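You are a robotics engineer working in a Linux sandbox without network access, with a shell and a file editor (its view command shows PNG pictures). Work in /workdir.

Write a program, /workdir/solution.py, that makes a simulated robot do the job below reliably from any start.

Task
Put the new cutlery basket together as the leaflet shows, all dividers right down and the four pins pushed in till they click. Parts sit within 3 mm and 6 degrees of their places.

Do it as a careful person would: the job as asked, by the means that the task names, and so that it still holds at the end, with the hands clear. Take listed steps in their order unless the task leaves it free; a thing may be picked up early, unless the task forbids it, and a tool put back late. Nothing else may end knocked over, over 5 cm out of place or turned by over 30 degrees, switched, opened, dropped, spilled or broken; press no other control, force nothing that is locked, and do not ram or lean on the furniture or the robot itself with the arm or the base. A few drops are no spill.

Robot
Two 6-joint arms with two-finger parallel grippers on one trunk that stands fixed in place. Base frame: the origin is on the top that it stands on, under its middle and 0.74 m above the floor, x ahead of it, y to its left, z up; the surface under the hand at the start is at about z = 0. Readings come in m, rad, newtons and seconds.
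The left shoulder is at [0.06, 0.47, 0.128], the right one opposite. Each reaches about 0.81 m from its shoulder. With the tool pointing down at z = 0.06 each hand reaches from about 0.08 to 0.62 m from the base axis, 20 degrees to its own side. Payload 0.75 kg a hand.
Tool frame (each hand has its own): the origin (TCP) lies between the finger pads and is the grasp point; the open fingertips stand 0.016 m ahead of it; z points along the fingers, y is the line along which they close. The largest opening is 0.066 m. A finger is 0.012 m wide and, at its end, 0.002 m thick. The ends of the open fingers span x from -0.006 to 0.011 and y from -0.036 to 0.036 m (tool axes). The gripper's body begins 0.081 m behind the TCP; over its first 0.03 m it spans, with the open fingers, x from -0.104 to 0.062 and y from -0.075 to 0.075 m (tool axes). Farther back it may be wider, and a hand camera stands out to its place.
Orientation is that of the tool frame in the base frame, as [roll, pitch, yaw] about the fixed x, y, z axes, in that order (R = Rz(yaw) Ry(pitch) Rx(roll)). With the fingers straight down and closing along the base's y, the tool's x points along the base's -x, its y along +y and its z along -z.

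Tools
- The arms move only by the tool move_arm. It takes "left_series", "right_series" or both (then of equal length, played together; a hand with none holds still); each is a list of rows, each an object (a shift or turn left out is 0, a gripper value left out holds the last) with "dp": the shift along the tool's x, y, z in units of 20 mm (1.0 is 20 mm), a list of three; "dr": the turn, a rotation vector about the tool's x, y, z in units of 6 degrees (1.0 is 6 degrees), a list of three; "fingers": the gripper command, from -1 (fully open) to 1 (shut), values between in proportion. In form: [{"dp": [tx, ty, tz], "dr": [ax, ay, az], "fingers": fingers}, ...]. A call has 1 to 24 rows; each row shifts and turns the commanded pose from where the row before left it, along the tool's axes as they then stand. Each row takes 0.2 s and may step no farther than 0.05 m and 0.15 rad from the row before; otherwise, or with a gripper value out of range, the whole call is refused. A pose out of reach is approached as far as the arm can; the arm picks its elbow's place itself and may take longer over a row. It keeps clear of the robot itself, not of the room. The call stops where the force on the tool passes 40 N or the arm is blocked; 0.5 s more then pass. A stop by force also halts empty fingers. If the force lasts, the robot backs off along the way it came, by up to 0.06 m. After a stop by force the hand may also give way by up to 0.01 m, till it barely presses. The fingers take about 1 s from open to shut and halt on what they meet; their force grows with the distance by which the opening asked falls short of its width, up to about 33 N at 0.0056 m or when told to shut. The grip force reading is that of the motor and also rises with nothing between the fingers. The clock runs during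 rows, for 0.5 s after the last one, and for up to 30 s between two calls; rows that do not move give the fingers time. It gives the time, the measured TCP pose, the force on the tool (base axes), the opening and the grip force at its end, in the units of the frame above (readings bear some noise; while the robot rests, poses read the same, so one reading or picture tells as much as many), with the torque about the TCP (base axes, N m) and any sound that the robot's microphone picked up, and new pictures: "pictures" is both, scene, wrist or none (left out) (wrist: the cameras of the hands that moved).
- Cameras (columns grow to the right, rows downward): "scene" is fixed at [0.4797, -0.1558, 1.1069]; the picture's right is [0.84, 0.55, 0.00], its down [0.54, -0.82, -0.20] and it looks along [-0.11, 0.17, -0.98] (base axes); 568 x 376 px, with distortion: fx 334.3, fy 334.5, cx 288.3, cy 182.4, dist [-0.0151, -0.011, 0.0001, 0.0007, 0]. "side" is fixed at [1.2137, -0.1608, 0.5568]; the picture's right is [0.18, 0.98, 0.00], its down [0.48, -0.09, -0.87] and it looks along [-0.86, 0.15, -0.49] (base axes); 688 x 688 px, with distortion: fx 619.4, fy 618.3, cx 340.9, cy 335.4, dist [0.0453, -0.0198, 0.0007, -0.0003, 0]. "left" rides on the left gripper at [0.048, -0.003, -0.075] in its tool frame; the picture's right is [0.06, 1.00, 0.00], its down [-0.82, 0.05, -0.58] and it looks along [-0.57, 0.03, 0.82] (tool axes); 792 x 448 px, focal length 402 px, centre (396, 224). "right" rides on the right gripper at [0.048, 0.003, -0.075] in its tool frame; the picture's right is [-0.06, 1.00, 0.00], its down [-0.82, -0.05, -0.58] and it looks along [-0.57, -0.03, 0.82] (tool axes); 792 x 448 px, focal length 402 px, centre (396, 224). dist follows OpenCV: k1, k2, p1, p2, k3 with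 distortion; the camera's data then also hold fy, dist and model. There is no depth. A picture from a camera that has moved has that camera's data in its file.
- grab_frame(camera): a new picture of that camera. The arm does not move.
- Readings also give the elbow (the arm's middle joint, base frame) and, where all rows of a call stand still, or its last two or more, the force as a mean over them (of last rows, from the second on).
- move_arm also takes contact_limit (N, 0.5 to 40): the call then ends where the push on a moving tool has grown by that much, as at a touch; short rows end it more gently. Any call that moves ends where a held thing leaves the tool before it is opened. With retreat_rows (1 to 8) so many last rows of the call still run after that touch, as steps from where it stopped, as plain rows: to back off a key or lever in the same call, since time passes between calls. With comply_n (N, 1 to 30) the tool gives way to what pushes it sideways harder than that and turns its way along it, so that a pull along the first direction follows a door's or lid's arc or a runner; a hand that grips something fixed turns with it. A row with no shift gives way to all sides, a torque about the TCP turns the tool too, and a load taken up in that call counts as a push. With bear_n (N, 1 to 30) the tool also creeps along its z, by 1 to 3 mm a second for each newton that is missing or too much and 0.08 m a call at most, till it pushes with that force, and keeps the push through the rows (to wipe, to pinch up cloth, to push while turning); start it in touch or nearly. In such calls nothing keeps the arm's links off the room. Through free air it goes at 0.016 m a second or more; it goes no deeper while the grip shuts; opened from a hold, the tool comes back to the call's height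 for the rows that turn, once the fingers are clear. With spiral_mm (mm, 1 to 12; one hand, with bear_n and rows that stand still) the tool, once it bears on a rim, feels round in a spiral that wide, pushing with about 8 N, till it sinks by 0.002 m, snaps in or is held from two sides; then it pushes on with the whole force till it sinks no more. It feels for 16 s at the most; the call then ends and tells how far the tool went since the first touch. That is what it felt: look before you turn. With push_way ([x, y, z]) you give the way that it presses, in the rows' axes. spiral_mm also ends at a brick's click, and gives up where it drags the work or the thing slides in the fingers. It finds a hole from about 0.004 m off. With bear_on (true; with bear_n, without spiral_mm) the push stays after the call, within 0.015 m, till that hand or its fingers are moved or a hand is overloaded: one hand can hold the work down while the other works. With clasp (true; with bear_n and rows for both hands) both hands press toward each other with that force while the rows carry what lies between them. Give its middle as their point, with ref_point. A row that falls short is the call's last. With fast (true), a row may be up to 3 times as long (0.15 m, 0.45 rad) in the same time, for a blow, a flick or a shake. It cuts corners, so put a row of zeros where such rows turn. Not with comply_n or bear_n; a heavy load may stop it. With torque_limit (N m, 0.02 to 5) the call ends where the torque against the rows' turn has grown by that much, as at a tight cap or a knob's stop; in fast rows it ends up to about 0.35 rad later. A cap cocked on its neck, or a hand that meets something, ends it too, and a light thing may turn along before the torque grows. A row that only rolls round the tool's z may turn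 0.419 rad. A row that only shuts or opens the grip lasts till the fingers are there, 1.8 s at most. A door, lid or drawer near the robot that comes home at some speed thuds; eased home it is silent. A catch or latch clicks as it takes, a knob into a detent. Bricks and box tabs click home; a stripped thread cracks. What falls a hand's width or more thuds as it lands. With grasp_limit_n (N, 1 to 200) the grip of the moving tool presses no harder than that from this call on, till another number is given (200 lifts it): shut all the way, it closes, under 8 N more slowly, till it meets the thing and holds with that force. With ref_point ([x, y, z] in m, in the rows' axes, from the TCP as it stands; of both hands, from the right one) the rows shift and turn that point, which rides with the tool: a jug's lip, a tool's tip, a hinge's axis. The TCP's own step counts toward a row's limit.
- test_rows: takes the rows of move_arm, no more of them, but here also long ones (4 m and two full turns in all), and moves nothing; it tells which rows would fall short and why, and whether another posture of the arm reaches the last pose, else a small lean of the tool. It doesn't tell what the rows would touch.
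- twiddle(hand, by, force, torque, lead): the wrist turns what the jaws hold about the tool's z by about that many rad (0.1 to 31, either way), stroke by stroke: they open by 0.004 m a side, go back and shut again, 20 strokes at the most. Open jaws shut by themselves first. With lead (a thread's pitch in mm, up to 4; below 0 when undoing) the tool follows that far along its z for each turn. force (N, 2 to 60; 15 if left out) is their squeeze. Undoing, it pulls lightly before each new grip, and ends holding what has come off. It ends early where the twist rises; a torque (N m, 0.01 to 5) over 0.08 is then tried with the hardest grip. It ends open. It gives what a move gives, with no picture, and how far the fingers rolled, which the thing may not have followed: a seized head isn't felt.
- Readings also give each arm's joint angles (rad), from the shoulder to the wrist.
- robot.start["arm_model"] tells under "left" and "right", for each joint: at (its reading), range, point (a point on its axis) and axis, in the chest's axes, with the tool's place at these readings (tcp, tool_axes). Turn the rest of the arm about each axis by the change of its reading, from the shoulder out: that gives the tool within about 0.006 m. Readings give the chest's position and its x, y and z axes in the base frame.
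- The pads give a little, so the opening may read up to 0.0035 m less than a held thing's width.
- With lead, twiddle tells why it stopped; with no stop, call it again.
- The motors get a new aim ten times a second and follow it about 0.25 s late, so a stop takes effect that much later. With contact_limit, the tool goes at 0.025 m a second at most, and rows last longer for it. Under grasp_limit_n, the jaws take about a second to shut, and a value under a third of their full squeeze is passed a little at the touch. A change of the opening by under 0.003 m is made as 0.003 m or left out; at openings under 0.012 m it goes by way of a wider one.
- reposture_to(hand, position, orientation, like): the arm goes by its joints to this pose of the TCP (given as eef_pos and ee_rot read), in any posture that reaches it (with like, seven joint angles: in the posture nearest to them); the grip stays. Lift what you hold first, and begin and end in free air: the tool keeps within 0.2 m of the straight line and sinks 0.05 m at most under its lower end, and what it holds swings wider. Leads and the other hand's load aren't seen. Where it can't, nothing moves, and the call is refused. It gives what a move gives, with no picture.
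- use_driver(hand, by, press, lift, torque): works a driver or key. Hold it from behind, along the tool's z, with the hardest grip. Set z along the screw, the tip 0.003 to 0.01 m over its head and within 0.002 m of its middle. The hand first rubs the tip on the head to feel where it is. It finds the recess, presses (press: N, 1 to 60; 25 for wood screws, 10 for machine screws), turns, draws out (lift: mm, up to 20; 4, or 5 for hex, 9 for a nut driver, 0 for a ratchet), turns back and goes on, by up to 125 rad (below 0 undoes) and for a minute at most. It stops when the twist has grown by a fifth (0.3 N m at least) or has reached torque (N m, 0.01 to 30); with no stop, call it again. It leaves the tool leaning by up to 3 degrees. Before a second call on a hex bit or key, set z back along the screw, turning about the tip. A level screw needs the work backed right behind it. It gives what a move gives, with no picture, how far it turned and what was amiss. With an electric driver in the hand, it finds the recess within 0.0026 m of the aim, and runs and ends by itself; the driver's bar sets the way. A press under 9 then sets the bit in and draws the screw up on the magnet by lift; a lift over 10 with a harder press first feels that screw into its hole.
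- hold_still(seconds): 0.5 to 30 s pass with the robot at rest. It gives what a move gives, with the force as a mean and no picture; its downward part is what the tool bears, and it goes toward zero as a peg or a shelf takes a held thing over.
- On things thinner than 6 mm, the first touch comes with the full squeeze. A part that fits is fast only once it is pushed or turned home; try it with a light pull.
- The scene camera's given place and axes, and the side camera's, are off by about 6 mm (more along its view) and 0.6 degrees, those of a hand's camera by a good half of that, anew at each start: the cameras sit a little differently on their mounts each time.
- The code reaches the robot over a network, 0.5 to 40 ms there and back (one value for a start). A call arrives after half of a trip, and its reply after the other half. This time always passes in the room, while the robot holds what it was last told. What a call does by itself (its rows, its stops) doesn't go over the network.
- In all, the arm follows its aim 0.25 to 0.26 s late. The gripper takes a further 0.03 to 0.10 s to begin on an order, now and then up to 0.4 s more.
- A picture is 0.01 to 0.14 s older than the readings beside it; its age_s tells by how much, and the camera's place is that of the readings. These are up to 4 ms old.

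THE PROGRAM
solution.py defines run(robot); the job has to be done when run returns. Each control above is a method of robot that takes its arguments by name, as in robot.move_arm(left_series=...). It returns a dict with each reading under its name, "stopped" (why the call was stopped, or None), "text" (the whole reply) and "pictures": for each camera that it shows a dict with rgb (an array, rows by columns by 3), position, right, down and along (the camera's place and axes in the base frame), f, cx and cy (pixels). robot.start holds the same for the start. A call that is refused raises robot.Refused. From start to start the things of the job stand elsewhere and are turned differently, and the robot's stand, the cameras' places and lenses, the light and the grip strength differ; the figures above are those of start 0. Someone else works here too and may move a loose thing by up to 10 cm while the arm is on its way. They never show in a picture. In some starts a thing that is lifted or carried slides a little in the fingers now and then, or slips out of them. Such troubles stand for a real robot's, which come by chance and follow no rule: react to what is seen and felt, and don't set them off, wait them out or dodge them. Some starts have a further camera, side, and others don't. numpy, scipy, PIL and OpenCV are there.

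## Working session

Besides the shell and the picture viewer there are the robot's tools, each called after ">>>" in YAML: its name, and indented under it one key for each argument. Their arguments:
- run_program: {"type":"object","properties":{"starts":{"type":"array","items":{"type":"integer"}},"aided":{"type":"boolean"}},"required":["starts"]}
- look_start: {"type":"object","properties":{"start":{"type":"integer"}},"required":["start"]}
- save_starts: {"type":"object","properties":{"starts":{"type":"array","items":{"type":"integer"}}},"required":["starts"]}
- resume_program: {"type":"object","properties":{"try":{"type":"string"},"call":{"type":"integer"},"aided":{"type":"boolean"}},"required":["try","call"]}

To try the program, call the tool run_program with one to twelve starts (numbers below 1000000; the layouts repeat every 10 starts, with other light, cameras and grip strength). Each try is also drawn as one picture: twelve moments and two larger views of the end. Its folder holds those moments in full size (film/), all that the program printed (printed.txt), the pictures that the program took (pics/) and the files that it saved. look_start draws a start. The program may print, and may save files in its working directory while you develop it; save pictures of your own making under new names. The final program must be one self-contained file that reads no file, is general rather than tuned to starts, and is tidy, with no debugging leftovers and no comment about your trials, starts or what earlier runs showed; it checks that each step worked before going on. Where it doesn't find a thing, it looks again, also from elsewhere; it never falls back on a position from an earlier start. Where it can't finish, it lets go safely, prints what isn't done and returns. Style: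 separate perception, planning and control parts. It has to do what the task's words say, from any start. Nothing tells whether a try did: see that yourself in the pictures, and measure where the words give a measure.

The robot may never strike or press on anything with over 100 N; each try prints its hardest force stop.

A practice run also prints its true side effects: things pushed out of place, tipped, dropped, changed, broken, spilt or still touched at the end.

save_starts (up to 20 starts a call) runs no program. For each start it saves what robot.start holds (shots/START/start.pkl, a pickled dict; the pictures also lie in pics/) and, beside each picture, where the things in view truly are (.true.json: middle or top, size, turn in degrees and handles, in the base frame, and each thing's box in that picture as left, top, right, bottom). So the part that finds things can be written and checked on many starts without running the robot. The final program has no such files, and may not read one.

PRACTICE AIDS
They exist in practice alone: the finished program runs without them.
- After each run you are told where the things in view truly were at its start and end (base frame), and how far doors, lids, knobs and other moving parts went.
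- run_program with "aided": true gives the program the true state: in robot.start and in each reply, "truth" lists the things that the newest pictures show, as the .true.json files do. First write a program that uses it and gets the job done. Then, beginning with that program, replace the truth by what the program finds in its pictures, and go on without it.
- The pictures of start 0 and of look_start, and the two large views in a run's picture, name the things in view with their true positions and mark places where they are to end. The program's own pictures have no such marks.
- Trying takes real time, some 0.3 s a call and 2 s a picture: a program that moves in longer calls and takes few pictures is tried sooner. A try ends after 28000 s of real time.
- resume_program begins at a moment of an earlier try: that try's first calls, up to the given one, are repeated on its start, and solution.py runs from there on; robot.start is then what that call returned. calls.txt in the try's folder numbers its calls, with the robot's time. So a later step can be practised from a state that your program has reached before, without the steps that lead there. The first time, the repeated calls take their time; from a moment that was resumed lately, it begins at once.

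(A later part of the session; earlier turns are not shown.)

```bash
cd /workdir/dev/src && cat 30_plan.py
```

```text
# ======================================================================================
# Planning: grips, routes and viewpoints, all in true joint angles
# ======================================================================================

def leaning(yaw, tilt):
    """The tool's axes with the fingers pointing down and leaning by tilt toward the heading yaw."""
    return rot(yaw * Z) @ rot(-tilt * Y) @ np.diag([-1.0, 1, -1])


class Handling:
    """How one kind of part is gripped and seated.

    seats: its poses in the basket's frame; holds: (cost, pose of the tool in the part's frame);
    spots: where its top may be pressed; width and opening: of the fingers;
    entry: the way from first engagement down to the seat;
    short: how far above the seat it is let go, to be pressed home until it clicks;
    slack: how far its underside may be off, along and about its axes (mm, degrees), when it goes in.
    """

    def __init__(self, shape, seats, holds, spots, width, opening, entry, slack, short=0):
        self.shape, self.seats, self.holds = shape, seats, holds
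        self.spots = [np.r_[spot, shape.half[2]] for spot in spots]
        self.width, self.opening, self.entry, self.short = width, opening, entry, short
        self.slack = np.array(slack) * np.repeat([1, DEG], 3)
        self.turns = [pose(turn=angle * DEG * Z) for angle in range(0, 360, 15 if shape.is_round else 180)]
        self.foot = pose(-shape.half[2] * Z)


def holds(places, tilts):
    """Ways to hold a part from rows of cost, grasp point and heading; leaning costs extra."""
    return [(cost + (tilt / 35) ** 2, pose(point, leaning(yaw * DEG, tilt * DEG)))
            for cost, point, yaw in places for tilt in tilts]


def corner_seats(height):
    return [pose((*corner, height)) for corner in CORNERS]


STEPS = [
    Handling(LONG, [pose((0, y, FLOOR_TOP + 25)) for y in LONG_SLOTS],
             holds([(abs(x) / 30, (x, 0, 19), 0) for x in (-45, -20, 20, 45)], range(-10, 51, 10)),
             spots=[(-98, 0), (98, 0)], width=4, opening=26, entry=55, slack=(1.2, 0.8, 4, 2, 0.9, 0.3)),
    Handling(SHORT, [pose((x, 0, FLOOR_TOP + 25), np.pi / 2 * Z) for x in SHORT_SLOTS],
             holds([(0, (x, 0, 19), 0) for x in (-26, 26)], range(-10, 51, 10)),
             spots=[(-76, 0), (76, 0)], width=4, opening=26, entry=55, slack=(1.0, 0.8, 4, 2, 1.0, 0.4)),
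    Handling(POST, corner_seats(75), holds([(0, (0, 0, 19), 0)], range(0, 51, 10)),
             spots=[(0, 0)], width=18, opening=40, entry=10, slack=(0.6, 0.6, 4, 1.5, 1.5, 30)),
    Handling(RIM, [pose(104 * Z)],
             holds([(0, (0, 105, 11), yaw) for yaw in (0, 180)] + [(1, (135, 0, 11), yaw) for yaw in (90, 270)],
                   range(0, 41, 10)),
             spots=CORNERS, width=6, opening=28, entry=6, slack=(0.7, 0.7, 4, 0.7, 0.6, 0.25)),
    Handling(PIN, corner_seats(82), holds([(0, (0, 0, 39), 0)], range(0, 81, 10)),
             spots=[(0, 0)], width=20, opening=40, entry=76, slack=(0.9, 0.9, 4, 1.2, 1.2, 30), short=52),
]
HANDLING = {handling.shape.name: handling for handling in STEPS}
APPROACH = 55


def hand_spheres(gap):
    """Rows of middle and radius that cover the gripper and its camera, in the tool's frame."""
    rows = [(0, y, -100, 24) for y in (-55, -28, 0, 28, 55)] + [(x, 0, -100, 25) for x in (-80, -45)]
    rows += [(48, 0, -92, 24), (48, 0, -120, 26), (0, 0, -135, 36), (0, 0, -170, 34)]
    for back in (1, 5, 10, 16, 24, 34, 46, 61, 78):
        radius = 1 + 0.21 * back
        for x in np.linspace(radius - 5 - 0.16 * back, 6 + 0.2 * back - radius, 3 if back < 16 else 2):
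            rows += [(x, side * (gap / 2 + radius), FINGERTIP - back, radius) for side in (-1, 1)]
    return np.array(rows, float)


# Spheres on the upper arm as (along, forward, aside, radius), and on the forearm as (along, aside, radius).
UPPER_ARM = np.array([(along, 0, aside, 12) for along in range(20, 261, 20) for aside in (-14, 14)]
                     + [(300, forward, aside, 33) for forward in (5, 60) for aside in (-38, 0, 38)], float)
FOREARM = np.array([(45, -30, 28), (45, 30, 28), (90, 0, 28), (125, 0, 26), (160, 0, 28), (200, 0, 42), (235, 0, 38),
                    (270, 0, 32), (300, 0, 36)], float)


def arm_spheres(link, q, hand):
    """Rows of middle and radius that cover the upper arm, the forearm and the given hand, in this order."""
    tool, points, axes = link.forward(q)
    along = rot(-np.arctan2(link.CRANK, link.UPPER) * axes[1]) @ unit(points[2] - points[1])
    upper = points[1] + UPPER_ARM[:, :3] @ np.array([along, np.cross(axes[1], along), axes[1]])
    fore = points[2] + FOREARM[:, :2] @ np.array([unit(points[4] - points[2]), axes[1]])
    return np.c_[np.vstack([upper, fore, carry(tool, hand[:, :3])]), np.r_[UPPER_ARM[:, 3], FOREARM[:, 2], hand[:, 3]]]


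def sphere_gaps(spheres, others):
    return (cdist(spheres[:, :3], others[:, :3]) - others[:, 3]).min(1) - spheres[:, 3]


class Room:
    """One arm, with what it holds, among the things that it has to keep clear of."""
    MARGIN, ARM_MARGIN = 18, 25

    def __init__(self, belief, fixtures, leaflet_margin, hand, gap=None, leave_out=None, other_arm=None):
        self.link, self.other_arm = belief.links[hand], other_arm
        parts = [part for part in belief.parts if part.parent != hand and part is not leave_out]
        self.solids = Solids(fixtures + [(part, belief.pose(part)) for part in parts]
                             + [(Part(PIN_HOLDER), belief.pose(part)) for part in belief.parts
                                if part.shape is PIN and part.parent is None])
        is_leaflet = np.array([part.shape is LEAFLET for part in self.solids.owners])[self.solids.owner]
        self.margins = leaflet_margin * is_leaflet[:, None]
        self.hand = hand_spheres(belief.gap[hand] if gap is None else gap)
        load = belief.held(hand)
        if load is not None and load is not leave_out:
            points = carry(belief.relative(load, hand)[0], load.shape.points[::len(load.shape.points) // 90 + 1])
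            self.hand = np.vstack([self.hand, np.c_[points, np.zeros(len(points))]])

    def usable(self, q):
        """Whether a posture keeps away from the joints' ends and from a straight elbow or wrist."""
        return (q is not None and q[2] > 0.55 and q[4] > 0.35
                and np.all(q > self.link.limits[:, 0] + 0.15) and np.all(q < self.link.limits[:, 1] - 0.15))

    def spheres(self, q):
        return arm_spheres(self.link, q, self.hand)

    def gaps(self, spheres):
        """How far each sphere keeps from the things, the board, its own upper arm and the other arm."""
        gaps = np.minimum((self.solids.distances(spheres[:, :3]) - self.margins).min(0), spheres[:, 2] - BOARD_TOP)
        gaps -= spheres[:, 3]
        hand, own = slice(-len(self.hand), None), np.vstack([spheres[:len(UPPER_ARM)], np.r_[self.link.shoulder - 60 * Z, 70]])
        gaps[hand] = np.minimum(gaps[hand], sphere_gaps(spheres[hand], own) - 2 * self.ARM_MARGIN)
        if self.other_arm is not None:
            gaps = np.minimum(gaps, sphere_gaps(spheres, self.other_arm) - self.ARM_MARGIN)
        return gaps

    def effort(self, tools):
        """How awkward it is for the arm to take these poses of the tool; infinite if it cannot."""
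        postures = [self.link.inverse(tool) for tool in tools]
        if not all(self.usable(q) for q in postures):
            return np.inf
        clearance = min(self.gaps(self.spheres(q)).min() for q in postures)
        if clearance < 1:
            return np.inf
        q = postures[0]
        return 3 / clearance + 0.8 * q[3] ** 2 + 0.05 * q[5] ** 2 + 0.15 / (q[2] - 0.45) + 0.15 / (q[4] - 0.25)

    def steps(self, corners):
        """Postures along straight lines in the joints' space, about 25 mm of the tool's way apart."""
        path = [corners[0]]
        for a, b in zip(corners, corners[1:]):
            way = max(np.linalg.norm((self.link.jacobian(q, self.link.forward(q)[0][:3, 3]) @ (b - a)).reshape(2, 3), axis=1)
                      @ (1, 150) for q in (a, (a + b) / 2, b))
            path += list(np.linspace(a, b, int(way / 25) + 2)[1:])
        return path

    def route(self, start, goal):
        """A clear way between two postures, or None. Near its ends it may pass as close as they do."""
        ends = [(spheres[:, :3], self.gaps(spheres)) for spheres in map(self.spheres, (start, goal))]

        def clear(q):
            spheres = self.spheres(q)
            needed = np.min([gaps - 1 + margin / 90 * np.linalg.norm(spheres[:, :3] - places, axis=1)
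                             for places, gaps in ends], axis=0)
            wanted = np.where(np.arange(len(spheres)) < len(UPPER_ARM), margin / 3, margin)
            return np.all(self.gaps(spheres) >= np.minimum(needed, wanted))

        def detours():
            yield []
            for lift in (0.1, 0.2, 0.35, 0.55):
                for up in (np.array([0, -1, 0, 0, 0, 0]), np.array([0, -0.6, -1, 0, 1, 0])):
                    yield from ([(start + goal) / 2 + lift * up], [start + lift * up], [goal + lift * up],
                                [start + lift * up, goal + lift * up])
            rng = np.random.default_rng(0)
            for _ in range(250):
                yield list(np.array([start, goal]) + rng.normal((0, -0.3, -0.1, 0, 0, 0), 0.3, (2, 6)))

        for margin, vias in itertools.product((self.MARGIN, self.MARGIN / 2), detours()):
            if all(self.usable(q) and clear(q) for q in vias):
                path = self.steps([start, *vias, goal])
                if all(clear(q) for q in path[1:-1:3] + path[2:-1:3] + path[3:-1:3]):
                    return path[1:]
        return None


class Planner:
    """Chooses hands, grips and viewpoints from what the filter holds."""

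    def __init__(self, belief):
        self.belief, self.basket = belief, None
        self.fixtures, self.leaflet_margin = [(Part(TRUNK), np.eye(4))], 14

    def set_leaflet(self, frame):
        if frame is not None:
            self.fixtures = self.fixtures[:1] + [(Part(LEAFLET), frame)]

    def excess(self, part, seat):
        """How far the highest and the lowest corner of a part stand above where a seat would have them."""
        frame = self.belief.relative(part, self.basket)[0]
        heights = frame[2, 3] - seat[2, 3] + block(*[(-half, half) for half in part.shape.half[:2]], [0]) @ frame[2, :3]
        return heights.max(), heights.min()

    def height(self, part, seat):
        return np.mean(self.excess(part, seat))

    def occupant(self, handling, seat):
        """The part that stands in a seat, right down or not, or None."""
        for part in self.belief.of_shape(handling.shape):
            frame = self.belief.relative(part, self.basket)[0]
            if (part.parent is self.basket and np.hypot(*(frame - seat)[:2, 3]) < 6
                    and self.excess(part, seat)[1] < handling.entry - 2):
                return part
        return None

    def in_open(self, points):
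        """Which points lie neither in the basket nor behind the leaflet."""
        is_open = (np.abs(carry(inv(self.belief.pose(self.basket)), points)[:, :2]) > CORNERS[0]).any(1)
        for _, leaflet in self.fixtures[1:]:
            x, y, _ = carry(inv(leaflet), points).T
            is_open &= (np.abs(x) > LEAFLET.half[0] + 30) | (y < -20)
        return is_open

    def has_room(self, part):
        """Whether a loose part could be where it is believed to be without cutting into anything."""
        frame = self.belief.pose(part)
        solids = Solids(self.fixtures + [(other, self.belief.pose(other)) for other in self.belief.parts if other is not part])
        return self.in_open(frame[None, :3, 3])[0] and solids.distances(carry(frame, part.shape.points[::5])).min() > 0

    def room(self, hand, **options):
        return Room(self.belief, self.fixtures, self.leaflet_margin, hand, **options)

    def body(self, hand, postures=None):
        """The spheres of an arm and its load, as it stands or in all of the given postures."""
        room = self.room(hand)
        return np.vstack([room.spheres(q) for q in postures or [self.belief.angles(hand)]])

    def rest(self, hand):
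        """A posture straight ahead of the shoulder, high above the table."""
        link = self.belief.links[hand]
        return link.inverse(pose(link.shoulder + (300, 0, 230), leaning(0, 15 * DEG)))

    @staticmethod
    def best_turn(room, handling, frame, hold, lift):
        """The effort and the turn with which a part that lies at frame is best held like this."""
        efforts = [room.effort([tool, raised(tool, lift), tool @ pose(-APPROACH * Z)])
                   for tool in (frame @ turn @ hold for turn in handling.turns)]
        return min(efforts), handling.turns[int(np.argmin(efforts))]

    def seat_turn(self, hand, part, seat, hold):
        handling = HANDLING[part.shape.name]
        room = self.room(hand, gap=handling.width + 12, leave_out=part)
        frame = raised(self.belief.pose(self.basket) @ seat, handling.short)
        return self.best_turn(room, handling, frame, hold, handling.entry - handling.short + 25)

    def grip_turn(self, hand, part, hold):
        handling = HANDLING[part.shape.name]
        room = self.room(hand, gap=handling.opening, leave_out=part)
        return self.best_turn(room, handling, self.belief.pose(part), hold, self.lift(part))

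    def lift(self, part):
        """How far a part has to rise before it is free."""
        return HANDLING[part.shape.name].entry + 15 if part.parent is self.basket else 60

    def transfers(self, parts, seats):
        """For each seat the best (cost, part, hand, hold, seat) with which one of the parts gets there, or None."""
        best = [None] * len(seats)
        for hand, (cost, hold) in itertools.product(HANDS, HANDLING[parts[0].shape.name].holds):
            seating = [self.seat_turn(hand, parts[0], seat, hold)[0] for seat in seats]
            for part in parts if np.isfinite(seating).any() else []:
                gripping, turn = self.grip_turn(hand, part, hold)
                for k, total in enumerate(cost + gripping + np.array(seating)):
                    if total < (best[k][0] if best[k] else np.inf):
                        best[k] = total, part, hand, turn @ hold, seats[k]
        return best

    def next_transfer(self, loose, movable, seats):
        """Serves the most awkward seat first. One that no loose part can reach is served from another seat."""
        direct = self.transfers(loose, seats)
        beyond = [seat for seat, transfer in zip(seats, direct) if transfer is None]
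        relays = self.transfers(movable, beyond) if beyond and movable else []
        options = list(filter(None, relays)) or list(filter(None, direct))
        if not options:
            raise Trouble(f"no arm can bring a {loose[0].shape.name} to its place")
        return max(options, key=lambda transfer: transfer[0])[1:]

    def pressing(self, part, spot, height):
        """The hand and the pose of its tool with which the shut fingertips bear on a spot, coming from a height."""
        options = []
        for hand, tilt in itertools.product(HANDS, range(0, 51, 10)):
            room = self.room(hand, gap=0, leave_out=part)
            for yaw in range(0, 360, 15):
                turn = leaning(yaw * DEG, tilt * DEG)
                tool = pose(spot - turn @ (FINGER_WIDTH / 2 * (tilt > 0), 0, FINGERTIP), turn)
                options.append((room.effort([tool, raised(tool, height + APPROACH)]) + (tilt / 25) ** 2, hand, tool))
        effort, hand, tool = min(options, key=lambda option: option[0])
        if effort == np.inf:
            raise Trouble(f"no arm can press a {part.shape.name} down")
        return hand, tool

    def viewpoints(self, hand, points, other_arm, across=None, distance=220, elevation=50):
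        """Postures from which a hand's camera sees some points well, as (cost, posture), the best first.

        across: a level direction that is best seen from the side.
        """
        room, now = self.room(hand, other_arm=other_arm), self.belief.angles(hand)
        eye, middle, found = self.belief.relative((hand, "eye"), hand)[0], points.mean(0), []
        line_of_sight = eye[:3, :3] @ unit(np.array([0, -0.3, 1]))
        squint = np.arctan2(-line_of_sight[0], line_of_sight[2])
        postures = [now]
        for yaw, rise, far in itertools.product(range(0, 360, 15), (30, 45, 60, 75), (180, 240, 310, 400, 500)):
            turn = leaning(yaw * DEG, (90 - rise) * DEG - squint)
            postures.append(room.link.inverse(pose(middle - turn @ (far * line_of_sight + eye[:3, 3]), turn)))
        for q in filter(room.usable, postures):
            spheres = room.spheres(q)
            if room.gaps(spheres).min() < room.MARGIN or (np.hypot(*spheres[:, :2].T) - spheres[:, 3]).min() < 110:
                continue
            camera = room.link.forward(q)[0] @ eye
            seen, rays = carry(inv(camera), points), points - camera[:3, 3]
            aside, below = np.abs(seen[:, 0]) / np.maximum(seen[:, 2], 1), seen[:, 1] / np.maximum(seen[:, 2], 1)
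            inside = (aside < 0.9) & (below > -0.53) & (below < np.where(aside < 0.25, 0.4, -0.17))
            sight = camera[:3, 3] + np.linspace(0.2, 0.9, 12)[:, None, None] * rays
            open_air = sphere_gaps(np.c_[sight.reshape(-1, 3), np.zeros(12 * len(rays))], other_arm) > 4
            visible = inside & open_air.reshape(12, -1).all(0) & (room.solids.cast(camera[:3, 3], rays)[0] > 0.9)
            way = middle - camera[:3, 3]
            cost = (4 * (1 - visible.mean()) + 1.5 * abs(np.log(np.linalg.norm(way) / distance))
                    + abs(np.arcsin(-unit(way)[2]) / DEG - elevation) / 40 + 0.3 * q[3] ** 2
                    + 0.15 * np.linalg.norm(q - now) + 0.3 * (q is not now))
            if across is not None:
                cost += 1.2 * (unit(way[:2]) @ unit(across[:2])) ** 2
            if visible.mean() > 0.3:
                found.append((cost, q))
        return sorted(found, key=lambda entry: entry[0])
```

```bash
cd /workdir/dev/src && cat 40_control.py 45_scout.py
```

```text
# ======================================================================================
# Control: soft joints with friction, driven through the rows of move_arm
# ======================================================================================

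class Arm:
    """Moves one arm to true joint angles, leading each joint by what its sag and friction take."""
    STIFFNESS = np.array([45, 265, 230, 10, 40, 10])
    SAG = np.array([0, 3.0, 2.6, 0, 0, 0]) * 1e-3
    SCATTER = np.array([2.0, 2.5, 2.5, 1.5, 2.0, 1.5]) * 1e-3
    FULL_OPENING = 66

    def __init__(self, robot, belief, hand):
        self.robot, self.belief, self.hand, self.link = robot, belief, hand, belief.links[hand]
        self.centre, self.band = np.zeros(6), np.array([4, 12, 8, 3.5, 4.5, 4.5]) * 1e-3
        self.command, self.clicks = None, 0

    def call(self, tool, **arguments):
        """Uses one of the robot's tools. After a stop the robot's command is no longer known."""
        try:
            reply = tool(**arguments)
        except self.robot.Refused as refusal:
            self.command = None
            raise Trouble(f"the {self.hand} arm refused: {refusal}") from refusal
        self.belief.read(reply)
        self.clicks += any(sound in str(reply.get("heard")) for sound in ("snap", "click"))
        if reply["stopped"] or "out of reach" in reply["text"]:
            self.command = None
            raise Trouble(f"the {self.hand} arm was stopped: {reply['stopped'] or 'out of reach'}")
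        if "arm leant on" in reply["text"]:
            raise Brushed(f"the {self.hand} arm brushed against something")

    def neutral(self, q):
        """The command under which the joints would stand at q if they had no friction."""
        reading = q - self.belief.joint_errors(self.hand, q - self.belief.joint_errors(self.hand, q)[0])[0]
        return reading - self.SAG * self.link.weight_torques(reading) + self.centre

    def lead(self):
        return self.command - self.neutral(self.belief.angles(self.hand))

    def take_over(self):
        """Gives the arm a known command, a little above where it stands, unless it has one."""
        if self.command is None:
            now = self.belief.angles(self.hand)
            self.command = self.neutral(now - (0, 0.04, 0, 0, 0, 0))
            tool = self.link.forward(self.command)[0]
            with contextlib.suppress(Trouble):
                self.call(self.robot.reposture_to, hand=self.hand, position=(tool[:3, 3] / 1000).tolist(),
                          orientation=Rotation.from_matrix(tool[:3, :3]).as_euler("xyz").tolist(),
                          like=np.insert(now, 2, 0).tolist())
        if self.command is None:
            self.command = self.belief.q[self.hand]

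    def send(self, commands, pause=1):
        """Sends commands for the joints as rows."""
        rows, tool = [], self.link.forward(self.command)[0]
        for before, command in zip([self.command, *commands], commands):
            way = np.linalg.norm(log(inv(tool) @ self.link.forward(command)[0]).reshape(2, 3), axis=1)
            for q in np.linspace(before, command, int((way / (40, 0.13)).max()) + 2)[1:]:
                after = self.link.forward(q)[0]
                step, tool = log(inv(tool) @ after), after
                rows.append({"dp": (step[:3] / 20).tolist(), "dr": (step[3:] / (6 * DEG)).tolist()})
        rows += [{"dp": [0, 0, 0]}] * pause
        self.command = commands[-1]
        for first in range(0, len(rows), 24):
            self.call(self.robot.move_arm, **{self.hand + "_series": rows[first:first + 24]})

    def follow(self, path, free=True):
        """Goes through postures. In free air, it learns the sag and the friction from where it ends."""
        self.take_over()
        q, lead = self.belief.angles(self.hand), np.clip(self.lead(), -1.3 * self.band, 1.3 * self.band)
        way, commands = np.zeros(6), []
        for goal in path:
            moves = np.abs(goal - q) > 0.0007
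            way, q = np.where(moves, np.sign(goal - q), way), np.where(moves, goal, q)
            commands.append(self.neutral(q) + np.where(way, way * self.band, lead))
        before = self.belief.q[self.hand]  # DEV
        self.send(commands)
        SERVO.append((self.hand, free, before, self.belief.q[self.hand], self.command, way, self.centre, self.band, q - self.belief.angles(self.hand)))  # DEV
        if free:
            miss = np.clip(self.lead() - way * self.band, -0.008, 0.008) * np.abs(way)
            self.centre = np.clip(self.centre + 0.35 * miss, -0.025, 0.025)
            self.band = np.clip(self.band + 0.15 * way * miss, 0.001, 0.02)

    def slide(self, tool, free=True):
        """Goes to a pose of the tool along a straight line."""
        self.take_over()
        start = self.belief.pose(self.hand)
        motion = log(inv(start) @ tool)
        shares = np.linspace(0, 1, int(np.linalg.norm(motion[:3]) / 8 + np.linalg.norm(motion[3:]) / 0.05) + 2)[1:]
        path = [self.link.inverse(start @ pose(*(share * motion).reshape(2, 3))) for share in shares]
        if any(q is None for q in path):
            raise Trouble(f"the {self.hand} arm does not reach far enough")
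        self.follow(path, free)

    def error(self, tool, focus, slack):
        """How far a frame that rides with the tool is from where a pose of the tool would put it, in slacks."""
        return log(inv(self.belief.pose(self.hand) @ focus) @ tool @ focus) / slack

    def settle(self, tool, focus, slack, tries=8):
        """Works off the error in small steps, each with those joints that promise the least; gives what is left."""
        for _ in range(tries):
            error, q = self.error(tool, focus, slack), self.belief.angles(self.hand)
            if np.linalg.norm(error) < 0.8:
                break
            frame = self.belief.pose(self.hand) @ focus
            slopes = np.kron(np.eye(2), frame[:3, :3].T) @ self.link.jacobian(q, frame[:3, 3]) / slack[:, None]
            options = []
            for joints in itertools.product((0, 1), repeat=6):
                used = slopes * joints
                step = np.linalg.solve(used.T @ used + np.eye(6) / 0.08 ** 2, used.T @ error)
                options.append((np.sum((error - used @ step) ** 2) + 0.5 * np.sum((used * self.SCATTER) ** 2), step))
            step = min(options, key=lambda option: option[0])[1]
            if np.abs(step).max() < 0.001:
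                break
            self.follow([q + step])
        note("   settle", _, self.error(tool, focus, slack))  # DEV
        return np.linalg.norm(self.error(tool, focus, slack))

    def push(self, tool, force):
        """Aims at a pose of the tool and, beyond it, at a force (N, base axes) on the fingertips."""
        self.take_over()
        q = self.link.inverse(tool)
        torques = force @ self.link.jacobian(q, carry(tool, FINGERTIP * Z))[:3] / 1000
        lead = torques / self.STIFFNESS + np.tanh(torques / self.STIFFNESS / 0.004) * self.band
        self.send(list(np.linspace(self.command, self.neutral(q) + lead, 3)[1:]), pause=2)

    def fingers(self, opening):
        """Opens or shuts the fingers. They do so even where the robot gives up its command for the arm."""
        with contextlib.suppress(Trouble):
            self.call(self.robot.move_arm, **{self.hand + "_series": [{"fingers": 1 - 2 * opening / self.FULL_OPENING}]})

    def is_empty(self):
        """Whether the fingers have shut on nothing."""
        return self.belief.gap[self.hand] < 1


class Crew:
    """Moves both arms along planned routes, each clear of the other."""

    def __init__(self, robot, belief, planner):
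        self.belief, self.planner = belief, planner
        self.arms = {hand: Arm(robot, belief, hand) for hand in HANDS}

    def move(self, hand, goal):
        """Takes an arm to a posture, round the other arm."""
        if np.abs(goal - self.belief.angles(hand)).max() < 0.01:
            return
        self.arms[hand].take_over()
        path = self.planner.room(hand, other_arm=self.planner.body(OTHER[hand])).route(self.belief.angles(hand), goal)
        if path is None:
            raise Trouble(f"there is no clear way for the {hand} arm")
        note("  move", hand, len(path), where(self.belief.links[hand].forward(goal)[0]))  # DEV
        self.arms[hand].follow(path)

    def rest(self, hand):
        """Draws an arm back and up, then swings it away from the work."""
        rest = self.planner.rest(hand)
        with contextlib.suppress(Trouble):
            self.move(hand, np.r_[self.belief.angles(hand)[0], rest[1:]])
        self.move(hand, rest)

    def go(self, hand, *tools):
        """Takes the tool to the first pose, with the other arm out of the way of all."""
        room, postures = self.planner.room(hand), [self.belief.links[hand].inverse(tool) for tool in tools]
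        if any(q is None for q in postures):
            raise Trouble(f"the {hand} arm does not reach far enough")
        sweep = self.planner.body(hand, room.steps([self.belief.angles(hand), *postures])[1:])
        if sphere_gaps(sweep, self.planner.body(OTHER[hand])).min() < Room.ARM_MARGIN + 10:
            self.move(OTHER[hand], self.planner.rest(OTHER[hand]))
        self.move(hand, postures[0])

    def watch(self, hands, points, onward=(), **wishes):
        """Aims the camera of one of the hands at some points; gives that hand, or None.

        onward: postures that the other arm is going to take.
        """
        options = []
        for hand in hands:
            other = self.planner.body(OTHER[hand], [self.belief.angles(OTHER[hand]), *onward])
            options += [(cost, hand, q) for cost, q in self.planner.viewpoints(hand, points, other, **wishes)[:3]]
        for cost, hand, q in sorted(options, key=lambda option: option[0]):
            note("  watch", hand, round(cost, 1))  # DEV
            with contextlib.suppress(Trouble):
                self.move(hand, q)
                return hand
        return None
# ======================================================================================
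# The job
# ======================================================================================

class Scout:
    """Takes pictures from suitable places, to find the kit and to keep the filter up to date."""
    RANGE = 480
    VIEWPOINTS = ((280, 65), (200, 45), (240, 75), (310, 45))  # distance and elevation

    def __init__(self, robot, belief, planner, crew):
        self.robot, self.belief, self.planner, self.crew = robot, belief, planner, crew
        self.tracker, self.scene_shift = Tracker(belief), np.eye(4)

    def view(self, camera):
        view = View(self.robot.grab_frame(camera=camera)["pictures"][camera], camera if camera in HANDS else None)
        if camera == "scene":
            view.frame = self.scene_shift @ view.frame
        view.mask_arms(self.belief)
        return view

    def see(self, part, hands, wider=None, axes=None):
        """Updates the filter from new pictures and tells whether they show a part, if need be in a wider range."""
        basket, views = self.planner.basket, [self.view(hand) for hand in hands if hand]
        found = self.tracker.track(views, basket)
        if wider is not None and max(found[part], default=0) <= Tracker.SEEN:
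            found[part] = [self.tracker.refit(view, part, wider, axes) or 0 for view in views]
        shares = [share for other in found if basket in (other, other.parent) for share in found[other]]
        basket.is_checked = max(shares, default=1) > 0.35
        part.is_checked = max(found[part], default=0) > Tracker.SEEN
        seen(self, views, part, found)  # DEV
        return part.is_checked

    def inspect(self, part):
        """Looks for a part from several places near where it should be; tells whether it is there."""
        for distance, elevation in self.VIEWPOINTS[:3]:
            hand = self.crew.watch(HANDS, self.belief.corners(part), distance=distance, elevation=elevation)
            if hand and self.see(part, [hand], spread(12, 6)):
                return True
        return False

    def overview(self):
        """The basket's rough pose and the leaflet's, from the scene camera or else with all the others."""
        views = []
        for cameras in (["scene"], self.robot.start["pictures"]):
            views += [self.view(camera) for camera in cameras]
            basket = find_basket(views)
            leaflet = None if basket is None else find_leaflet(views, basket)
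            if leaflet is not None:
                break
        if basket is None:
            raise Trouble("the basket was not found")
        return basket, leaflet

    def lock_on(self, hand):
        """Ties a hand's camera to the basket."""
        basket = self.planner.basket
        for distance, elevation in self.VIEWPOINTS:
            floor = carry(self.belief.pose(basket), rectangle(100, 70, [FLOOR_TOP + 2], 2))
            if (self.crew.watch([hand], floor, distance=distance + 30, elevation=elevation + 5)
                    and self.tracker.lock_on(self.view(hand), basket)):
                return
        raise Trouble(f"the {hand} camera does not make out the basket")

    def survey(self):
        """Finds the basket and the leaflet."""
        for hand in HANDS:
            self.crew.rest(hand)
        rough, leaflet = self.overview()
        self.planner.set_leaflet(leaflet)
        sigma = spread((15, 15, 0.5), (0.1, 0.1, 3))
        if self.planner.basket is None:
            self.planner.basket = self.belief.add_part(BASKET, rough, sigma)
        else:
            if abs(log(inv(rough) @ self.belief.pose(self.planner.basket))[5]) > np.pi / 2:
                rough = rough @ pose(turn=np.pi * Z)
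            self.belief.reset(self.planner.basket, None, rough, sigma)
        self.planner.basket.is_checked = False
        for hand in HANDS:
            self.lock_on(hand)
            self.crew.move(hand, self.planner.rest(hand))
        shift = pose(self.belief.pose(self.planner.basket)[:3, 3] - rough[:3, 3])
        self.scene_shift = shift @ self.scene_shift
        self.planner.set_leaflet(None if leaflet is None else shift @ leaflet)

    def missing(self):
        return [step.shape for step in STEPS if len(self.belief.of_shape(step.shape)) < len(step.seats)]

    def add_found(self, view):
        """Adds the missing parts that a view shows. Those from the distant scene camera remain to be checked."""
        for shape in self.missing():
            for part in self.belief.of_shape(shape):
                if part.is_checked:
                    view.hide(carry(inv(view.frame), self.belief.corners(part, margin=3 if view.hand else 12)))
            for frame in find_standing(shape, view, self.belief.pose(self.planner.basket)[:3, 3], self.RANGE, 6):
                if shape not in self.missing():
                    break
                part = self.belief.add_part(shape, frame, spread((8, 8, 6 if shape is POST else 0.5), (0.3, 0.3, 2)))
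                if view.hand and self.planner.has_room(part):
                    part.is_checked = (self.tracker.fit(view, part) or 0) > Tracker.SURE
                if not self.planner.has_room(part) or (view.hand and not part.is_checked):
                    self.belief.remove_part(part)
                else:  # DEV
                    note(" add", shape.name, where(self.belief.pose(part)), part.is_checked)  # DEV
            view.mask_arms(self.belief)

    def find(self, near):
        """Looks for the missing parts: where the scene camera suggests them, then ever farther from a point."""
        basket, doubts = self.planner.basket, collections.Counter()
        self.add_found(self.view("scene"))
        line = np.arange(-self.RANGE, self.RANGE + 1, 40)
        unseen = carry(self.belief.pose(basket), block(line, line[np.abs(line) < 280], [40]))
        unseen = unseen[self.planner.in_open(unseen)]
        for _ in range(25):
            part = next((part for part in self.belief.parts if not part.is_checked and part is not basket), None)
            if part is not None:
                points = self.belief.corners(part)
            elif self.missing() and len(unseen):
                unseen = unseen[np.argsort(np.linalg.norm(unseen - near, axis=1))]
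                close = np.linalg.norm(unseen - unseen[0], axis=1) < 70
                points, unseen = unseen[close], unseen[~close]
            else:
                break
            distance, elevation = self.VIEWPOINTS[doubts[part]]
            hand = self.crew.watch(HANDS, points, distance=distance, elevation=elevation)
            if hand:
                view = self.view(hand)
                self.tracker.track([view], basket)
                seen(self, [view], part or basket, LAST["found"])  # DEV
                self.add_found(view)
                local = carry(inv(view.frame), unseen)
                unseen = unseen[~view.shows(local) | (local[:, 2] > 350)]
            if part is not None and not part.is_checked:
                doubts[part] += 1
                if doubts[part] == 2:
                    self.belief.remove_part(part)
```

```bash
cd /workdir/dev/src && cat 50_job.py
```

```text
class Insertion:
    """Brings the part in a hand to its seat, lowers it in and lets go, while the other hand's camera looks on."""
    HOVER, ATTEMPTS = 6, 6
    CARRIED, MOVED, TOUCHED = spread((2, 0.3, 2), (1, 3, 0.5)), spread((0.3, 0.1, 0.3), (0.1, 0.3, 0.1)), \
        spread((1, 0.3, 1), (1, 2, 0.5))  # how far the part may have shifted in the fingers

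    def __init__(self, job, hand, part, seat):
        self.belief, self.planner, self.crew, self.scout = job.belief, job.planner, job.crew, job.scout
        self.hand, self.part, self.arm = hand, part, job.crew.arms[hand]
        self.handling, self.observer = HANDLING[part.shape.name], None
        self.seat = seat @ self.planner.seat_turn(hand, part, seat, self.belief.relative(hand, part)[0])[1]
        self.first = self.belief.relative(hand, part)[0]  # DEV

    def place(self, height):
        """The pose of the part at a height above its seat."""
        return raised(self.belief.pose(self.planner.basket) @ self.seat, height)

    def tool(self, height):
        return self.place(height) @ self.belief.relative(self.hand, self.part)[0]

    def posture(self, height, aside=np.zeros(3)):
        q = self.arm.link.inverse(pose(aside) @ self.tool(height))
        if q is None:
            raise Trouble(f"the {self.hand} arm does not reach far enough")
        return q

    def height(self):
        return self.planner.height(self.part, self.seat)

    def nod(self, height):
        """The turn of the shoulder alone that lowers every corner of the part by at least a height."""
        q = self.posture(self.handling.entry)
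        corners = self.belief.corners(self.part, self.place(self.handling.entry))
        return np.eye(6)[1] * height / min(abs(self.arm.link.jacobian(q, point)[2, 1]) for point in corners)

    def observe(self, across):
        """Sets the other hand's camera to see the part's entry, and a level direction from the side."""
        corners = self.belief.corners(self.part, self.place(self.handling.entry + self.HOVER))
        self.observer = self.crew.watch([OTHER[self.hand]], corners, [self.posture(self.handling.short)], across=across,
                                        elevation=40, distance=200 if self.part.shape.is_round else 280)

    def line_of_sight(self, hand):
        return self.belief.pose(self.part)[:3, 3] - self.belief.pose((hand, "eye"))[:3, 3]

    def look(self, slip):
        """Measures where the part is in the fingers and over the basket."""
        if self.arm.is_empty():
            raise Trouble(f"a {self.part.shape.name} has slipped out of the fingers")
        self.belief.loosen(self.part, slip, self.hand)
        if not self.scout.see(self.part, (self.observer, self.hand), spread((8, 0.5, 8), (1, 10, 1)), self.hand):
            self.observe(self.line_of_sight(self.observer or self.hand))
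            if not self.scout.see(self.part, (self.observer, self.hand), spread((15, 1, 15), (2, 25, 2)), self.hand):
                raise Trouble(f"the {self.part.shape.name} in the fingers is not to be seen")
        if not self.planner.basket.is_checked:
            raise Trouble("the basket is not where it was")
        note("   off", log(inv(self.seat) @ self.belief.relative(self.part, self.planner.basket)[0]) / spread(1, 1), round(self.doubt(), 1), "hold", log(inv(self.first) @ self.belief.relative(self.hand, self.part)[0]) / spread(1, 1))  # DEV

    def doubt(self):
        """How unsure it is where the part's underside is, sideways and in slacks."""
        at_foot = adjoint(inv(self.handling.foot))[:2] / self.handling.slack[:2, None]
        return np.sqrt(np.linalg.eigvalsh(at_foot @ self.belief.doubt(self.part, self.planner.basket) @ at_foot.T)[-1])

    def align(self, aside):
        """Sets the part just above its entry, so that a nod of the shoulder takes it in."""
        slack, may_move = self.handling.slack, True
        for number in range(6):
            hover = self.arm.link.forward(self.posture(self.handling.entry - 1, aside) - self.nod(self.HOVER + 1))[0]
            focus = self.belief.relative(self.part, self.hand)[0] @ self.handling.foot
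            error = np.linalg.norm(self.arm.error(hover, focus, slack))
            if number and may_move and self.doubt() > 0.8:
                may_move = False
                self.observe(self.line_of_sight(self.observer or self.hand))
            elif number and error < 1.2:
                return
            else:
                if error > 4:
                    self.arm.slide(hover)
                if self.arm.settle(hover, focus, slack) < 1.5 and number and error < 2.5:
                    return
            self.look(self.MOVED)

    def enter(self):
        """Nods the part in and tells whether it has gone in."""
        self.arm.follow([self.belief.angles(self.hand) + self.nod(self.height() - self.handling.entry + 7)], free=False)
        note("   entered", round(self.height() - self.handling.entry, 1))  # DEV
        self.belief.loosen(self.planner.basket, spread((0.5, 0.5, 0.1), (0.05, 0.05, 0.1)))
        self.look(self.TOUCHED)
        return self.planner.excess(self.part, self.seat)[0] < self.handling.entry - 2

    def lower(self):
        """Slides the part down until it is deep enough or goes no farther."""
        while (before := self.height()) > self.handling.short + 0.5:
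            step = min(12, before - self.handling.short + 3)
            self.arm.slide(self.tool(before - step), free=False)
            note("   lowered", round(self.height(), 1), LAST[self.hand + "_force"])  # DEV
            if before - self.height() < 0.3 * step:
                return

    def release(self):
        part, basket, fall = self.part, self.planner.basket, min(self.height(), 10)
        self.belief.attach(part, basket)
        part.is_checked = False
        self.arm.fingers(self.handling.width + 14)
        self.belief.loosen(part, spread((1, 1, 2 + abs(fall)), 1 + part.shape.is_round))
        self.belief.loosen(basket, spread((1, 1, 0.1), (0.05, 0.05, 0.3)))
        self.arm.slide(self.belief.pose(self.hand) @ pose(-APPROACH * Z))
        self.arm.fingers(Arm.FULL_OPENING)
        self.scout.see(part, (self.observer, self.hand), spread((5, 5, 10 + abs(self.height())), 5))
        note("  seated", log(inv(self.seat) @ self.belief.relative(part, basket)[0]) / spread(1, 1))  # DEV

    def run(self):
        entry = self.handling.entry
        self.crew.go(self.hand, self.tool(entry + 25), self.tool(self.handling.short))
        self.observe(self.line_of_sight(self.hand) if self.part.shape.is_round else self.place(0)[:3, 0])
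        self.look(self.CARRIED)
        for attempt in range(self.ATTEMPTS):
            self.align(rot(2.4 * attempt * Z) @ X * (attempt > 1) * 0.4 * attempt)
            if self.enter():
                break
            self.arm.slide(raised(self.belief.pose(self.hand), entry + self.HOVER + 4 - self.height()), free=False)
            self.observe(self.line_of_sight(self.observer or self.hand))
            self.look(self.TOUCHED)
        else:
            raise Trouble(f"a {self.part.shape.name} does not go in")
        try:
            self.lower()
        except Trouble:
            if self.height() > entry - 4:
                raise
        self.release()


class Job:
    """Picks, seats, presses and checks the parts in the leaflet's order."""
    GRIP_SLACK = spread((2.0, 1.3, 2.0), (1.5, 2.5, 1.2))
    RIGHT_DOWN, TOLERANCE = 1.5, 3
    MOST_FORCE, MOST_PRESSES, MOST_TROUBLES = 31, 6, 8

    def __init__(self, robot):
        self.belief = Belief(robot.start)
        self.planner = Planner(self.belief)
        self.crew = Crew(robot, self.belief, self.planner)
        self.scout = Scout(robot, self.belief, self.planner, self.crew)
        self.origin = self.goal = self.last_seen = None

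    def lose(self, part):
        """Forgets a part, to be sought from where it was last."""
        self.last_seen = self.belief.pose(part)[:3, 3]
        self.belief.remove_part(part)

    def pick(self, part, hand, hold):
        """Grips a part and lifts it free."""
        handling, arm, lift = HANDLING[part.shape.name], self.crew.arms[hand], self.planner.lift(part)

        def grip(back=0):
            return self.belief.pose(part) @ hold @ pose(-back * Z)

        self.crew.go(hand, grip(APPROACH), grip(), raised(grip(), lift))
        arm.fingers(Arm.FULL_OPENING)
        if not self.scout.see(part, [hand], spread((10, 10, 1), (1, 1, 5))):
            if not self.scout.inspect(part):
                self.lose(part)
                raise Trouble(f"a {part.shape.name} is not where it was")
            self.crew.go(hand, grip(APPROACH), grip(), raised(grip(), lift))
        arm.fingers(handling.opening)
        if np.linalg.norm(arm.error(grip(APPROACH), np.eye(4), self.GRIP_SLACK)) > 5:
            arm.slide(grip(APPROACH))
        arm.slide(grip())
        arm.settle(grip(), np.eye(4), self.GRIP_SLACK, 4)
        self.scout.see(part, [hand])
        arm.settle(grip(), np.eye(4), self.GRIP_SLACK, 5)
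        arm.fingers(0)
        note("  gripped", round(self.belief.gap[hand], 1), log(inv(hold) @ self.belief.relative(hand, part)[0]) / spread(1, 1))  # DEV
        if not 0.5 * handling.width < self.belief.gap[hand] < handling.width + 3:
            arm.fingers(handling.opening)
            arm.slide(self.belief.pose(hand) @ pose(-APPROACH * Z))
            raise Trouble(f"the fingers missed a {part.shape.name}")
        self.origin, part.is_checked = self.belief.pose(part), True
        self.belief.attach(part, hand)
        self.belief.loosen(part, spread((0.7, 2, 0.7), (2, 1, 2)), hand)
        self.belief.constrain(hand, part, hold, spread((1e3, 0.3, 1e3), (0.3, 1e3, 0.3)))
        arm.slide(raised(self.belief.pose(hand), lift), free=False)

    def press(self, part, seat):
        """Pushes a part's highest spot down with the shut fingertips. Later presses also lean it to one side."""
        handling, basket = HANDLING[part.shape.name], self.planner.basket
        spot = max(handling.spots, key=lambda point: carry(self.belief.pose(part), point)[2])
        seat = min((seat @ turn for turn in handling.turns),
                   key=lambda turned: np.linalg.norm(turned - self.belief.relative(part, basket)[0]))
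        planned, start = carry(self.belief.pose(basket) @ seat, spot), self.planner.excess(part, seat)[0]
        sideways = rot(2.4 * part.presses * Z) @ X * 3 * (part.presses > 1)
        part.presses += 1
        hand, tool = self.planner.pressing(part, planned, start)
        arm, tip = self.crew.arms[hand], pose(carry(inv(tool), planned))
        note("  press", hand, "tilt", round(np.arccos(-tool[2, 2]) / DEG))  # DEV
        self.crew.go(hand, raised(tool, start + APPROACH), tool)
        self.scout.see(part, [hand])
        arm.fingers(0)
        home = carry(self.belief.pose(basket) @ seat, spot)
        way = carry(self.belief.pose(part), spot) - home

        def line(height):
            """From the spot's home to where it passes a height; a leaning pin comes upright on the way."""
            return np.r_[way[:2] * ramp(height, 10, max(way[2], 11)), height]

        def aim(shift):
            return pose(home + shift - planned) @ tool

        arm.slide(aim(line(way[2] + 4)))
        arm.settle(aim(line(way[2] + 4)), tip, spread((1.2, 1.2, 3), 4))
        force, clicks, now, trim = 2, arm.clicks, line(way[2] + 4), np.zeros(3)
        with contextlib.suppress(Trouble):
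            while arm.clicks == clicks and (handling.short or now[2] > 0.3):
                before, goal = now[2], max(now[2] - 8, -1)
                if force + before - goal > self.MOST_FORCE:
                    break
                arm.push(aim(line(goal) + trim), sideways - force * Z)
                now = (self.belief.pose(hand) @ tip)[:3, 3] - home
                note("   push", round(force), now, LAST[hand + "_force"])  # DEV
                drift = now - line(now[2])
                trim -= 0.7 * (drift - np.clip(drift, -1.5, 1.5))
                force += np.clip(0.6 * (now[2] - goal), 0, 3) + 1.5 * (before - now[2] < 1)
                if now[2] < -5:
                    break
        part.has_clicked |= arm.clicks > clicks
        if part.shape.is_round:
            self.belief.reset(part, basket, raised(seat, np.clip(now[2], 0, way[2])), spread((1, 1, 2), 1))
        else:
            self.belief.loosen(part, spread((1, 1, start), (1, 3, 0.5)))
        self.belief.loosen(basket, spread((1, 1, 0.1), (0.05, 0.05, 0.3)))
        part.is_checked = False
        arm.slide(raised(self.belief.pose(hand), APPROACH), free=False)
        arm.fingers(Arm.FULL_OPENING)
        self.scout.see(part, [hand], spread((3, 3, 6 + start / 2), 3))
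        note("  pressed", way, np.array(self.planner.excess(part, seat)))  # DEV

    def is_home(self, part, seat, tolerance):
        """Whether a part is right down in its seat and, if it is one that clicks, has clicked."""
        if HANDLING[part.shape.name].short:
            return part.has_clicked and self.planner.height(part, seat) < 2 * self.TOLERANCE
        return self.planner.excess(part, seat)[0] < tolerance

    def advance(self, handling):
        """Does the next thing that a step of the leaflet needs; tells whether there was any."""
        basket, parts = self.planner.basket, self.belief.of_shape(handling.shape)
        if basket is None or not (basket.is_checked or self.scout.inspect(basket)):
            self.scout.survey()
            return True
        for part in parts:
            if part.parent in HANDS:
                Insertion(self, part.parent, part, self.goal).run()
                return True
            if part.parent is basket and not part.is_checked and not self.scout.inspect(part):
                self.lose(part)
                raise Trouble(f"a {part.shape.name} is not where it was put")
        occupants = [self.planner.occupant(handling, seat) for seat in handling.seats]
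        for part, seat in zip(occupants, handling.seats):
            if part and not self.is_home(part, seat, self.TOLERANCE if part.presses else self.RIGHT_DOWN):
                if part.presses < self.MOST_PRESSES:
                    self.press(part, seat)
                    return True
                if not handling.short:
                    raise Trouble(f"a {part.shape.name} does not go right down")
        seats = [seat for part, seat in zip(occupants, handling.seats) if part is None]
        if not seats:
            return False
        if len(parts) < len(handling.seats):
            self.scout.find(self.belief.pose(basket)[:3, 3] if self.last_seen is None else self.last_seen)
        loose = [part for part in self.belief.of_shape(handling.shape) if part not in occupants]
        if not loose:
            raise Trouble(f"a {handling.shape.name} was not found")
        movable = [] if handling.short else list(filter(None, occupants))
        part, hand, hold, self.goal = self.planner.next_transfer(loose, movable, seats)
        note(part.shape.name, hand, where(self.belief.pose(part)), "->", self.goal[:2, 3], "tilt", round(np.arccos(-hold[2, 2]) / DEG))  # DEV
        self.pick(part, hand, hold)
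        return True

    def recover(self):
        """Raises both hands clear of the work, and forgets a part that they have lost."""
        for hand, arm in self.crew.arms.items():
            part = self.belief.held(hand)
            if part and arm.is_empty():
                self.lose(part)
            with contextlib.suppress(Trouble):
                if self.belief.pose(hand)[2, 3] < 220:
                    arm.slide(raised(self.belief.pose(hand), 30), free=False)
        for hand, arm in self.crew.arms.items():
            with contextlib.suppress(Trouble):
                self.crew.rest(hand)
                if not self.belief.held(hand):
                    arm.fingers(Arm.FULL_OPENING)

    def build(self, handling):
        """Does one step of the leaflet, trying again what goes wrong; tells whether it is done."""
        troubles = 0
        for _ in range(60):
            checkpoint(self, handling)  # DEV
            try:
                if not self.advance(handling):
                    return True
            except (Trouble, ValueError, cv2.error) as trouble:
                print(f"Trouble: {trouble}.")
                note("TROUBLE", trouble, "" if isinstance(trouble, Trouble) else traceback.format_exc()[-900:])  # DEV
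                troubles += 1
                self.planner.leaflet_margin += 6 * isinstance(trouble, Brushed)
                self.recover()
                if troubles == self.MOST_TROUBLES:
                    break
        return False

    def put_back(self, hand):
        """Sets a part that cannot be seated down where it was taken from."""
        part, arm = self.belief.held(hand), self.crew.arms[hand]
        handling, tool = HANDLING[part.shape.name], self.origin @ self.belief.relative(hand, part)[0]
        self.crew.go(hand, raised(tool, handling.entry + 15), tool)
        arm.settle(raised(tool, handling.entry + 15), np.eye(4), self.GRIP_SLACK / 2)
        arm.slide(tool, free=False)
        self.belief.attach(part, None)
        arm.fingers(handling.opening)
        arm.slide(self.belief.pose(hand) @ pose(-APPROACH * Z))

    def unfinished(self):
        """How many parts of each kind are not home."""
        return {step.shape.name: sum(
            self.planner.basket is None or not (part := self.planner.occupant(step, seat))
            or not self.is_home(part, seat, self.TOLERANCE) for seat in step.seats) for step in STEPS}

    def work(self):
        for handling in STEPS:
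            if not self.build(handling):
                break
        for hand in filter(self.belief.held, HANDS):
            with contextlib.suppress(Trouble):
                self.put_back(hand)
        self.recover()
        left = [f"{count} x {name}" for name, count in self.unfinished().items() if count]
        print("Not in place: " + ", ".join(left) + "." if left else "The basket is put together; all four pins clicked.")


def run(robot):
    return dev_run(robot)  # DEV
    Job(robot).work()
```

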